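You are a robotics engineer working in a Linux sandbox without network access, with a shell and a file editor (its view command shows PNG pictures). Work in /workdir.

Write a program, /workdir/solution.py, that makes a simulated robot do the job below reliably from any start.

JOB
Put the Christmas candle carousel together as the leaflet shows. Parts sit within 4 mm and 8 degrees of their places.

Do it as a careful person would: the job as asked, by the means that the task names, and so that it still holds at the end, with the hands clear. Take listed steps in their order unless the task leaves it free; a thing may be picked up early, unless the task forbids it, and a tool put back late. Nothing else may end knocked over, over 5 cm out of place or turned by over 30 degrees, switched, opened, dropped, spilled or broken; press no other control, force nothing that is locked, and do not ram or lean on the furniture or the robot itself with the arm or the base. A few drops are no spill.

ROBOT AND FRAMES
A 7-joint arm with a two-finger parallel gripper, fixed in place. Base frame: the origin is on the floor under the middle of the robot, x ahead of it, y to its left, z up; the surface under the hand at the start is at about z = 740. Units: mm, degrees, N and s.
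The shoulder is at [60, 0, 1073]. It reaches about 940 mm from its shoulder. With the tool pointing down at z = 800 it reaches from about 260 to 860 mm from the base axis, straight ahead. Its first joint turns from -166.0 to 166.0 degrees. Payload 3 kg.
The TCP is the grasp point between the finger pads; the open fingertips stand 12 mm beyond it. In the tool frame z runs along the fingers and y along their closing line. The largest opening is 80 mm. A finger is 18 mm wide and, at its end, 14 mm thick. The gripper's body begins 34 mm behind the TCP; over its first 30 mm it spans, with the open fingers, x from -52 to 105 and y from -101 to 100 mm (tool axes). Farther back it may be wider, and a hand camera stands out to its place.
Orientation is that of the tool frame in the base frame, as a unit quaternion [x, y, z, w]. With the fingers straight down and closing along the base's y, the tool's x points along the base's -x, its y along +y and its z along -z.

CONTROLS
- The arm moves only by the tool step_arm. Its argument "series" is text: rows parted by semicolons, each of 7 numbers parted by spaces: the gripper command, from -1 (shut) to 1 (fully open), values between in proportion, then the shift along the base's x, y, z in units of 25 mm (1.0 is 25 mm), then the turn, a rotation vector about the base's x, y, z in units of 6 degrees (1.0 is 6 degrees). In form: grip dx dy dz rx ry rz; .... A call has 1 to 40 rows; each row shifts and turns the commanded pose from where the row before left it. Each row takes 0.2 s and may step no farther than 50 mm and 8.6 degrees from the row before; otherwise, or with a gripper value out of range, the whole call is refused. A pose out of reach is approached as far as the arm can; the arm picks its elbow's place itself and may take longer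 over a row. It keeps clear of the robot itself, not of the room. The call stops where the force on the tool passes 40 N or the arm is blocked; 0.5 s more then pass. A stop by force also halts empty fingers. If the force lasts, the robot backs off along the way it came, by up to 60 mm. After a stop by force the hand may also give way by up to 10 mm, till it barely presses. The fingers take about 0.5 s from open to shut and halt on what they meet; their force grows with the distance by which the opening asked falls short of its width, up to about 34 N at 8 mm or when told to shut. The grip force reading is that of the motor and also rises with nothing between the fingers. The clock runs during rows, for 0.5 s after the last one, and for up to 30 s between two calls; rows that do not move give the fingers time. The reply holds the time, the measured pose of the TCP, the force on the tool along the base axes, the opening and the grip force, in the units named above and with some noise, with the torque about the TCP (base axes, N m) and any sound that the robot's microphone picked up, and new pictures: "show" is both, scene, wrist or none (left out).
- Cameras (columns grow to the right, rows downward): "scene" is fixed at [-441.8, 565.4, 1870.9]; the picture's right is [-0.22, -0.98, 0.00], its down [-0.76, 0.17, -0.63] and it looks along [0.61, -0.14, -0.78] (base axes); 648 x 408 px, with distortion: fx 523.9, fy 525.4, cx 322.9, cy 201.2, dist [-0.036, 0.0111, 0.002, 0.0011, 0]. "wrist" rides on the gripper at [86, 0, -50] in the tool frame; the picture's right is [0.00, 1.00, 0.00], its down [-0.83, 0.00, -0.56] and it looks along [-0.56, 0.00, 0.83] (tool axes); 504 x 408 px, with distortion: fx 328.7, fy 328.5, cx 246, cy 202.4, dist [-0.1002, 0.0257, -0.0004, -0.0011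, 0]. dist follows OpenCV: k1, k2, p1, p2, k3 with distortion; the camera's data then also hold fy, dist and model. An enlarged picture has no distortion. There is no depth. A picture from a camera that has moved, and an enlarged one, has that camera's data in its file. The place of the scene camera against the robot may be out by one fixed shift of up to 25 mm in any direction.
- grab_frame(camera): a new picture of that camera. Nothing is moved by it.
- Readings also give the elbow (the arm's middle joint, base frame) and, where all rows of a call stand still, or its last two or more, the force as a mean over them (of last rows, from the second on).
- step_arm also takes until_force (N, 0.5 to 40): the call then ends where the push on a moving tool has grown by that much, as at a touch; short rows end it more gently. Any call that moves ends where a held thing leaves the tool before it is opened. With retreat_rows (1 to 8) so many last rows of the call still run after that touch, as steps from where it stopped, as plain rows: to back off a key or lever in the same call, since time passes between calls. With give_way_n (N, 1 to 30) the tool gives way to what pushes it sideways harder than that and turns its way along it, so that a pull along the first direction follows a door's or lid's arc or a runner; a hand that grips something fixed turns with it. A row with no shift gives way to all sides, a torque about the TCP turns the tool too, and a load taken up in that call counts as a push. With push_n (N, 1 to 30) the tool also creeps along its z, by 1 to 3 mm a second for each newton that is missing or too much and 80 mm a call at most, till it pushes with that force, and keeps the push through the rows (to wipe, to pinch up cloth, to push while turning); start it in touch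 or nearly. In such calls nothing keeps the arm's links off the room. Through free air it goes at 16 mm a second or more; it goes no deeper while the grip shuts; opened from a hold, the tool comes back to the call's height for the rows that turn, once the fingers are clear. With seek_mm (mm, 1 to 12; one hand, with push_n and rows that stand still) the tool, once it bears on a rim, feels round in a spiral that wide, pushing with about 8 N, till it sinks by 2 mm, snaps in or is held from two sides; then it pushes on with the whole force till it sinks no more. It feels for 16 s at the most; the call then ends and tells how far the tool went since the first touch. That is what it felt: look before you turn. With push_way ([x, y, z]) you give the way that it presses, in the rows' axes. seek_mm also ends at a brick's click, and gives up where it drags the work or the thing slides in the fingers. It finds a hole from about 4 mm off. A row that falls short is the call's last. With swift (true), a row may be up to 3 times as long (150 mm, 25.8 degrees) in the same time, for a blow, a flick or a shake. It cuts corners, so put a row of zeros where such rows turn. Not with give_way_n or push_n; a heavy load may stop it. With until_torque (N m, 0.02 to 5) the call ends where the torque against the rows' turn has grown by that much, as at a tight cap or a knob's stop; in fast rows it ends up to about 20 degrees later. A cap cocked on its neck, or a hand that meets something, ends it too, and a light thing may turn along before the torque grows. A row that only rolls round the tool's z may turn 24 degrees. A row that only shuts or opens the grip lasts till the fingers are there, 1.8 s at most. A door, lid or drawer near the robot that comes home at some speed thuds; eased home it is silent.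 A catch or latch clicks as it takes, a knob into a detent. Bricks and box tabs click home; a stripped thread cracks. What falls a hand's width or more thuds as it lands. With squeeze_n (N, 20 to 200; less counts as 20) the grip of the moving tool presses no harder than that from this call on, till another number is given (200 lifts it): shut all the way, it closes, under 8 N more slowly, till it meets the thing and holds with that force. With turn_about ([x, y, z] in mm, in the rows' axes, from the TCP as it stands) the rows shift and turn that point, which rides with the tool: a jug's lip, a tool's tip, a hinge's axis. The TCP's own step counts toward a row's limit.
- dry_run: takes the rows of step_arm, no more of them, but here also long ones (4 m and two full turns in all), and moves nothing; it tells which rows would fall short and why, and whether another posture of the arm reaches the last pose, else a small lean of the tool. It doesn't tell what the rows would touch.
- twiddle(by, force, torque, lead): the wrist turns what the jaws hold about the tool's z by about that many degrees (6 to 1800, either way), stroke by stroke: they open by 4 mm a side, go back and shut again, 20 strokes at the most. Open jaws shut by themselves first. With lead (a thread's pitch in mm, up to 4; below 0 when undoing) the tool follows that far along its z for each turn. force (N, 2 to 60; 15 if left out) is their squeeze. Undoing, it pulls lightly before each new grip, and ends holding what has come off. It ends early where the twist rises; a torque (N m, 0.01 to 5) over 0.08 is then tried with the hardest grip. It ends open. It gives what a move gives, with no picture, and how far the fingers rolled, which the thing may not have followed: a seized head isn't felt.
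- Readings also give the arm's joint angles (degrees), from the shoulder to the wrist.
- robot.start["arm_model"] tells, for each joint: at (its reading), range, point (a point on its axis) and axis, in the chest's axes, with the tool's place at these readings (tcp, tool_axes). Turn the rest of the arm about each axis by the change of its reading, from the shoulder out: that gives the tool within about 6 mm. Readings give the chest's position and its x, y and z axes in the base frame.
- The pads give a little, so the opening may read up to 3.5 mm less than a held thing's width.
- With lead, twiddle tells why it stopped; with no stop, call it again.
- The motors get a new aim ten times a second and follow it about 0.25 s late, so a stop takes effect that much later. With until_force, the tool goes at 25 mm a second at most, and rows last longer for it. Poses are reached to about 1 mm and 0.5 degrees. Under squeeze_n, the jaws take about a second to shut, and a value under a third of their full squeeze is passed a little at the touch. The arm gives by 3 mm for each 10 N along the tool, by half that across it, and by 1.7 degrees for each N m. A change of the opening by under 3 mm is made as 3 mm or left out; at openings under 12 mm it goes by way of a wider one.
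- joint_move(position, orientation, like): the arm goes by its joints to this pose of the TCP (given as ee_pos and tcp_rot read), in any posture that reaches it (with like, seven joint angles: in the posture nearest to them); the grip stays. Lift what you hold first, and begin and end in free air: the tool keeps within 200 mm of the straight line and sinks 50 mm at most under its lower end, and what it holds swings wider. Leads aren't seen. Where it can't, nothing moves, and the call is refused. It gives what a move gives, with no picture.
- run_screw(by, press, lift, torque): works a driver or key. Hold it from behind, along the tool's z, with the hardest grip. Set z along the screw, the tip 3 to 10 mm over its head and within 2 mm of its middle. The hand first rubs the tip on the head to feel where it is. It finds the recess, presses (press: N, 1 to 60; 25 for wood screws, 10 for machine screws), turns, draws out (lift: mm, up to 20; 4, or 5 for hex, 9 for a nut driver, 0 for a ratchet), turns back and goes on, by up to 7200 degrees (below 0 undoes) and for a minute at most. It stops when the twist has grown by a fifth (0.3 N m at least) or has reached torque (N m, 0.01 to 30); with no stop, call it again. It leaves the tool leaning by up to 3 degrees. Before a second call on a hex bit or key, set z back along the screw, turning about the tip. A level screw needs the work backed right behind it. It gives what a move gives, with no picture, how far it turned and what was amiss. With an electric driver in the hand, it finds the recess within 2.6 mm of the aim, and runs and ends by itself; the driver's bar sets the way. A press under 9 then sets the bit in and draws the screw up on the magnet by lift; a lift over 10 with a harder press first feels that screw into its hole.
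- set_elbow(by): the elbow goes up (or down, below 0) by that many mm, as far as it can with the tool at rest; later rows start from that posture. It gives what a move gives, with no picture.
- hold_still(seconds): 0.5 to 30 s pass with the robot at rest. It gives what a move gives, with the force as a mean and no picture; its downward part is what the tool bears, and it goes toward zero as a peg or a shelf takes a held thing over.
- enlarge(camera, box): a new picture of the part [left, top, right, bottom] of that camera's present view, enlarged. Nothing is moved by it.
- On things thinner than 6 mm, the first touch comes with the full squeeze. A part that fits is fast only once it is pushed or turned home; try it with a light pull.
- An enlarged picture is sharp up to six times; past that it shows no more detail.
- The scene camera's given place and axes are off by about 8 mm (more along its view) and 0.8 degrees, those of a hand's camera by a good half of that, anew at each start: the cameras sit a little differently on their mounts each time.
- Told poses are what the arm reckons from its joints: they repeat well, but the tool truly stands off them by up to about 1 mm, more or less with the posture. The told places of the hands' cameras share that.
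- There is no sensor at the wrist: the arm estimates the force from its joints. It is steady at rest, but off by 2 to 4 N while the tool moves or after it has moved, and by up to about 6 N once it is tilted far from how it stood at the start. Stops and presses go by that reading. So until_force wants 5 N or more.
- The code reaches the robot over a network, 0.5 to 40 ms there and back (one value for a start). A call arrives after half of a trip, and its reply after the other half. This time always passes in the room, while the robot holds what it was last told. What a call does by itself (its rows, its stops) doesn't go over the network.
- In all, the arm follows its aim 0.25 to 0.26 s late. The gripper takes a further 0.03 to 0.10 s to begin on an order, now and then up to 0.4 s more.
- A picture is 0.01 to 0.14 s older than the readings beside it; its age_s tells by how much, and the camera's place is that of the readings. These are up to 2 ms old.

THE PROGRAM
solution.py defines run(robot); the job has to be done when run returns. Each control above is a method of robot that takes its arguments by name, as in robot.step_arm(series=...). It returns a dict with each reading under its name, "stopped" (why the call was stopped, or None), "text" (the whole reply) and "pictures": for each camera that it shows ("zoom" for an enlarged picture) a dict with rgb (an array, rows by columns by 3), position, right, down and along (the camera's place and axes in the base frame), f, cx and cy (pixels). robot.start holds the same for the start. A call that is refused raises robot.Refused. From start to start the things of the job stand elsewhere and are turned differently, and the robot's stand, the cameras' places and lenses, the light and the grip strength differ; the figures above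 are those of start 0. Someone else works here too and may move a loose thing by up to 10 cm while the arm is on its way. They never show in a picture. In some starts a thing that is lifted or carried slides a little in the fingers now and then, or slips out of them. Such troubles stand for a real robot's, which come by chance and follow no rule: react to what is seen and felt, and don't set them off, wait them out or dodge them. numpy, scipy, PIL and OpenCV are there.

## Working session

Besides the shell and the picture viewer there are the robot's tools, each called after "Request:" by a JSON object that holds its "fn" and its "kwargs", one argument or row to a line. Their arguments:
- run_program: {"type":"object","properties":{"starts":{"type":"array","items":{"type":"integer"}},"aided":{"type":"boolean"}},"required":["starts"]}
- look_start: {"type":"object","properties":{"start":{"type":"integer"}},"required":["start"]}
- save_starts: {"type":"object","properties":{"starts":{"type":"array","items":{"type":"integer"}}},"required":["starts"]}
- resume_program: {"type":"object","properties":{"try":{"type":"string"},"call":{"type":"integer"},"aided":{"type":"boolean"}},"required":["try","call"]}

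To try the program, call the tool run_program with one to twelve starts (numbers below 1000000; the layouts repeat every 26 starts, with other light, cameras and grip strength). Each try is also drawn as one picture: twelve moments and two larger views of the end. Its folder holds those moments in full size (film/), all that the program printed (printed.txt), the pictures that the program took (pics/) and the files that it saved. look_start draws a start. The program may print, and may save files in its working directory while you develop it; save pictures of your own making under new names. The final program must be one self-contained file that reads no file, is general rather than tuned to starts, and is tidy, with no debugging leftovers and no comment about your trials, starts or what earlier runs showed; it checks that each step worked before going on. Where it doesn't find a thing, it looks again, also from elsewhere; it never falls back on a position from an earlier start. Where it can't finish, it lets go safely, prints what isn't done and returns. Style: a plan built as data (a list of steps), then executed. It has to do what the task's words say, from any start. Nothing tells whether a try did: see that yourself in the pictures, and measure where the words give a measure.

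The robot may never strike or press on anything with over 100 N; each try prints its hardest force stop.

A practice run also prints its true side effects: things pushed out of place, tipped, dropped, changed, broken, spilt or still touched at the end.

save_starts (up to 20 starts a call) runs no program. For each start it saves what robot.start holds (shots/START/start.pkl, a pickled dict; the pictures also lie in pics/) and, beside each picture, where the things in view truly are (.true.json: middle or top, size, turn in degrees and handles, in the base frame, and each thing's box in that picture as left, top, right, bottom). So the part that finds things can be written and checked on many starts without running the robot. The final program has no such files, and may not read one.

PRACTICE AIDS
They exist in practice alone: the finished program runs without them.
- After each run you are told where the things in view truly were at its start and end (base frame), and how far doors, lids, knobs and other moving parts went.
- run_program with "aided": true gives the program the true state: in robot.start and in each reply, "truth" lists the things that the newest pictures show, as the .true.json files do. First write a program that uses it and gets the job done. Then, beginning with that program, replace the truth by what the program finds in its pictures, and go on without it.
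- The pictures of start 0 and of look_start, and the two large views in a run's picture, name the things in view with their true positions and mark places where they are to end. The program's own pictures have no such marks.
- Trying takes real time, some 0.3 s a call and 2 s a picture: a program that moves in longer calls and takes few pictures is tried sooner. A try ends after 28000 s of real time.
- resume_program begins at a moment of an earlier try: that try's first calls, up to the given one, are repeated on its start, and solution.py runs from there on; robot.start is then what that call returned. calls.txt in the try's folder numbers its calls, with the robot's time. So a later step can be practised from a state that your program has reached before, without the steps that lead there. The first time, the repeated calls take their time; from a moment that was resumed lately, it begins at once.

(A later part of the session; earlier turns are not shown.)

View /workdir/pics/a.png

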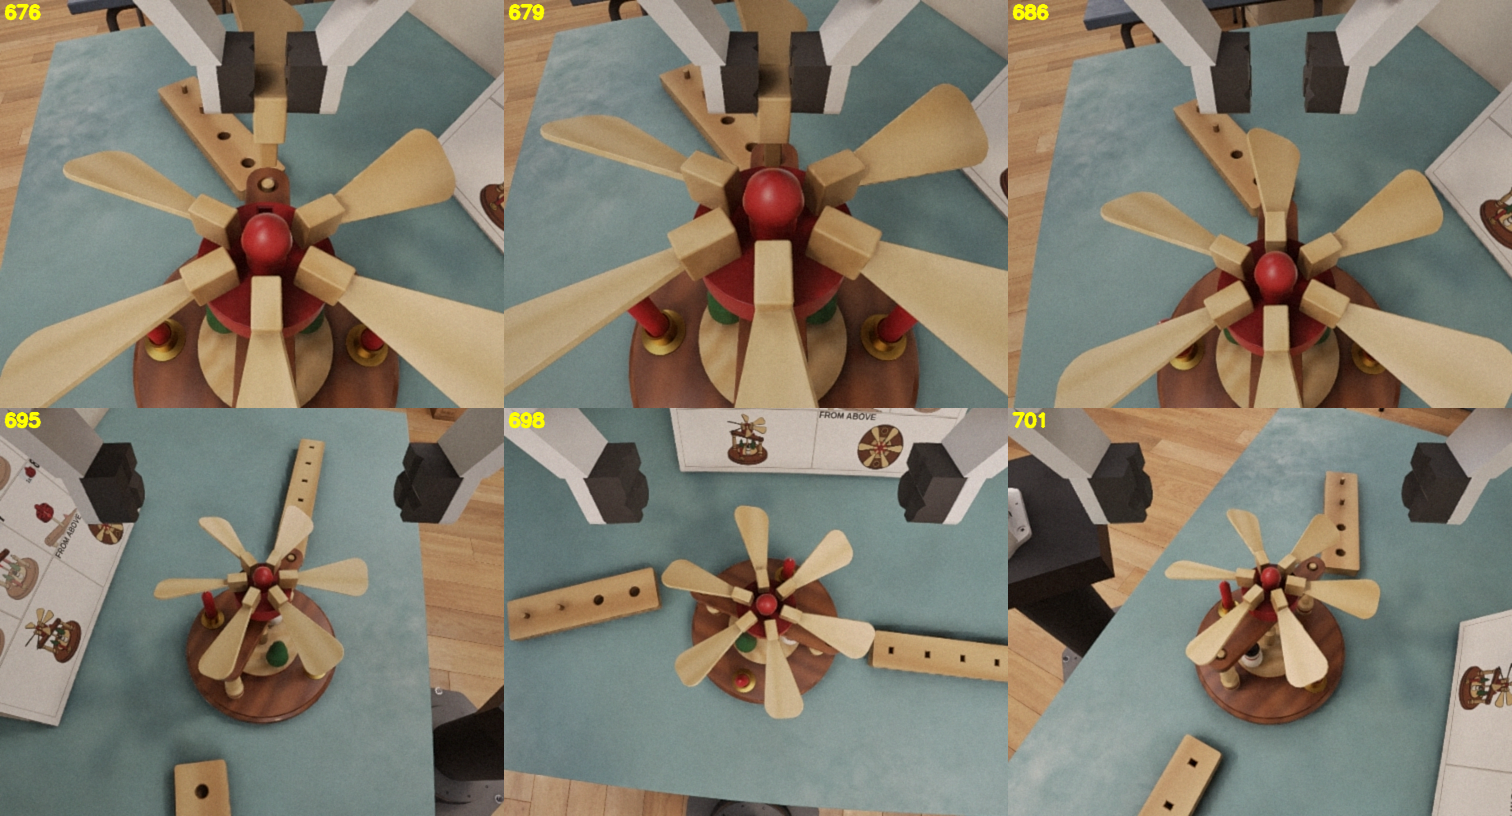

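```bash
cd /workdir && cmp solution.py runs/035_start180/solution.py && echo "identical to the tried file"; grep -n "#" solution.py | grep -v "# ----" | cut -c1-130; grep -niE "trial|debug|earlier run|start [0-9]|pickle|imwrite|\.save" solution.py; grep -h "Looking again" runs/035_*/printed.txt | sort | uniq -c; grep -l "slipped" runs/035_*/printed.txt; grep -lE "moved|not where" runs/035_*/printed.txt | wc -l
```

```text
identical to the tried file
104:# The base stays where it stands. `seats` are in the holder's frame; a part goes into its seat by `depth` and is let
105:# go `short` of that.
116:# A fitted vane hangs by the play of its slot.
268:# The pad is drawn a little too thick, so that its own edges are not taken for those of its load.
620:# `fold` is the number of like positions in a full turn; `rests` are the poses in which a thing is laid out,
621:# `falls` those in which it may also come to lie, and `steady` is a lean from which it still tips back upright.
639:# Where parts may stand in their racks.
647:# How far the things that take other parts may shift and turn between two looks.
1039:# Boxes that enclose the hand behind the fingers: x, y and z ranges in the tool's frame.
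1115:# `pose` is the tool's pose in the frame of the part.
1118:# Heights and widths of the places where each round part can be held; the first is the best for fitting it.
1149:# Other places by which a vane can be pinched: closing axis, middle and width in its frame, and an added cost.
1229:# A goal is a pose in which a part is let go, and the one in which it then rests; only a seat has a holder.
1236:# Places round the vane rack where a blade can lie flat on it with its block hanging over.
1239:# A vane that lies rolled by between two angles: the rolls in which it may be let go, the one in which it then
1240:# comes to rest, and the cost of what is left to do, unless it is only to be taken by its ends.
1399:# Views of the table: degrees off its middle, distance from the shoulder, slant and distance of the camera.
1403:# Views of one place: heading, slant and distance of the camera.
1406:# Offsets with which a part is tried in its seat; the first axis is the one along which the camera judges worst.
1409:# Shares of a thing's edges that must be found for it to count as seen, and as seen well.
1654:                # The pads straighten a leaning blade, which would press its lower edge into the table.
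      9 Looking again: something has been moved
      1 Looking again: the bridge is not where it was
      1 Looking again: the candle slipped out of the fingers
      3 Looking again: the vane slipped out of the fingers
runs/035_start172/printed.txt
runs/035_start173/printed.txt
runs/035_start178/printed.txt
7
```

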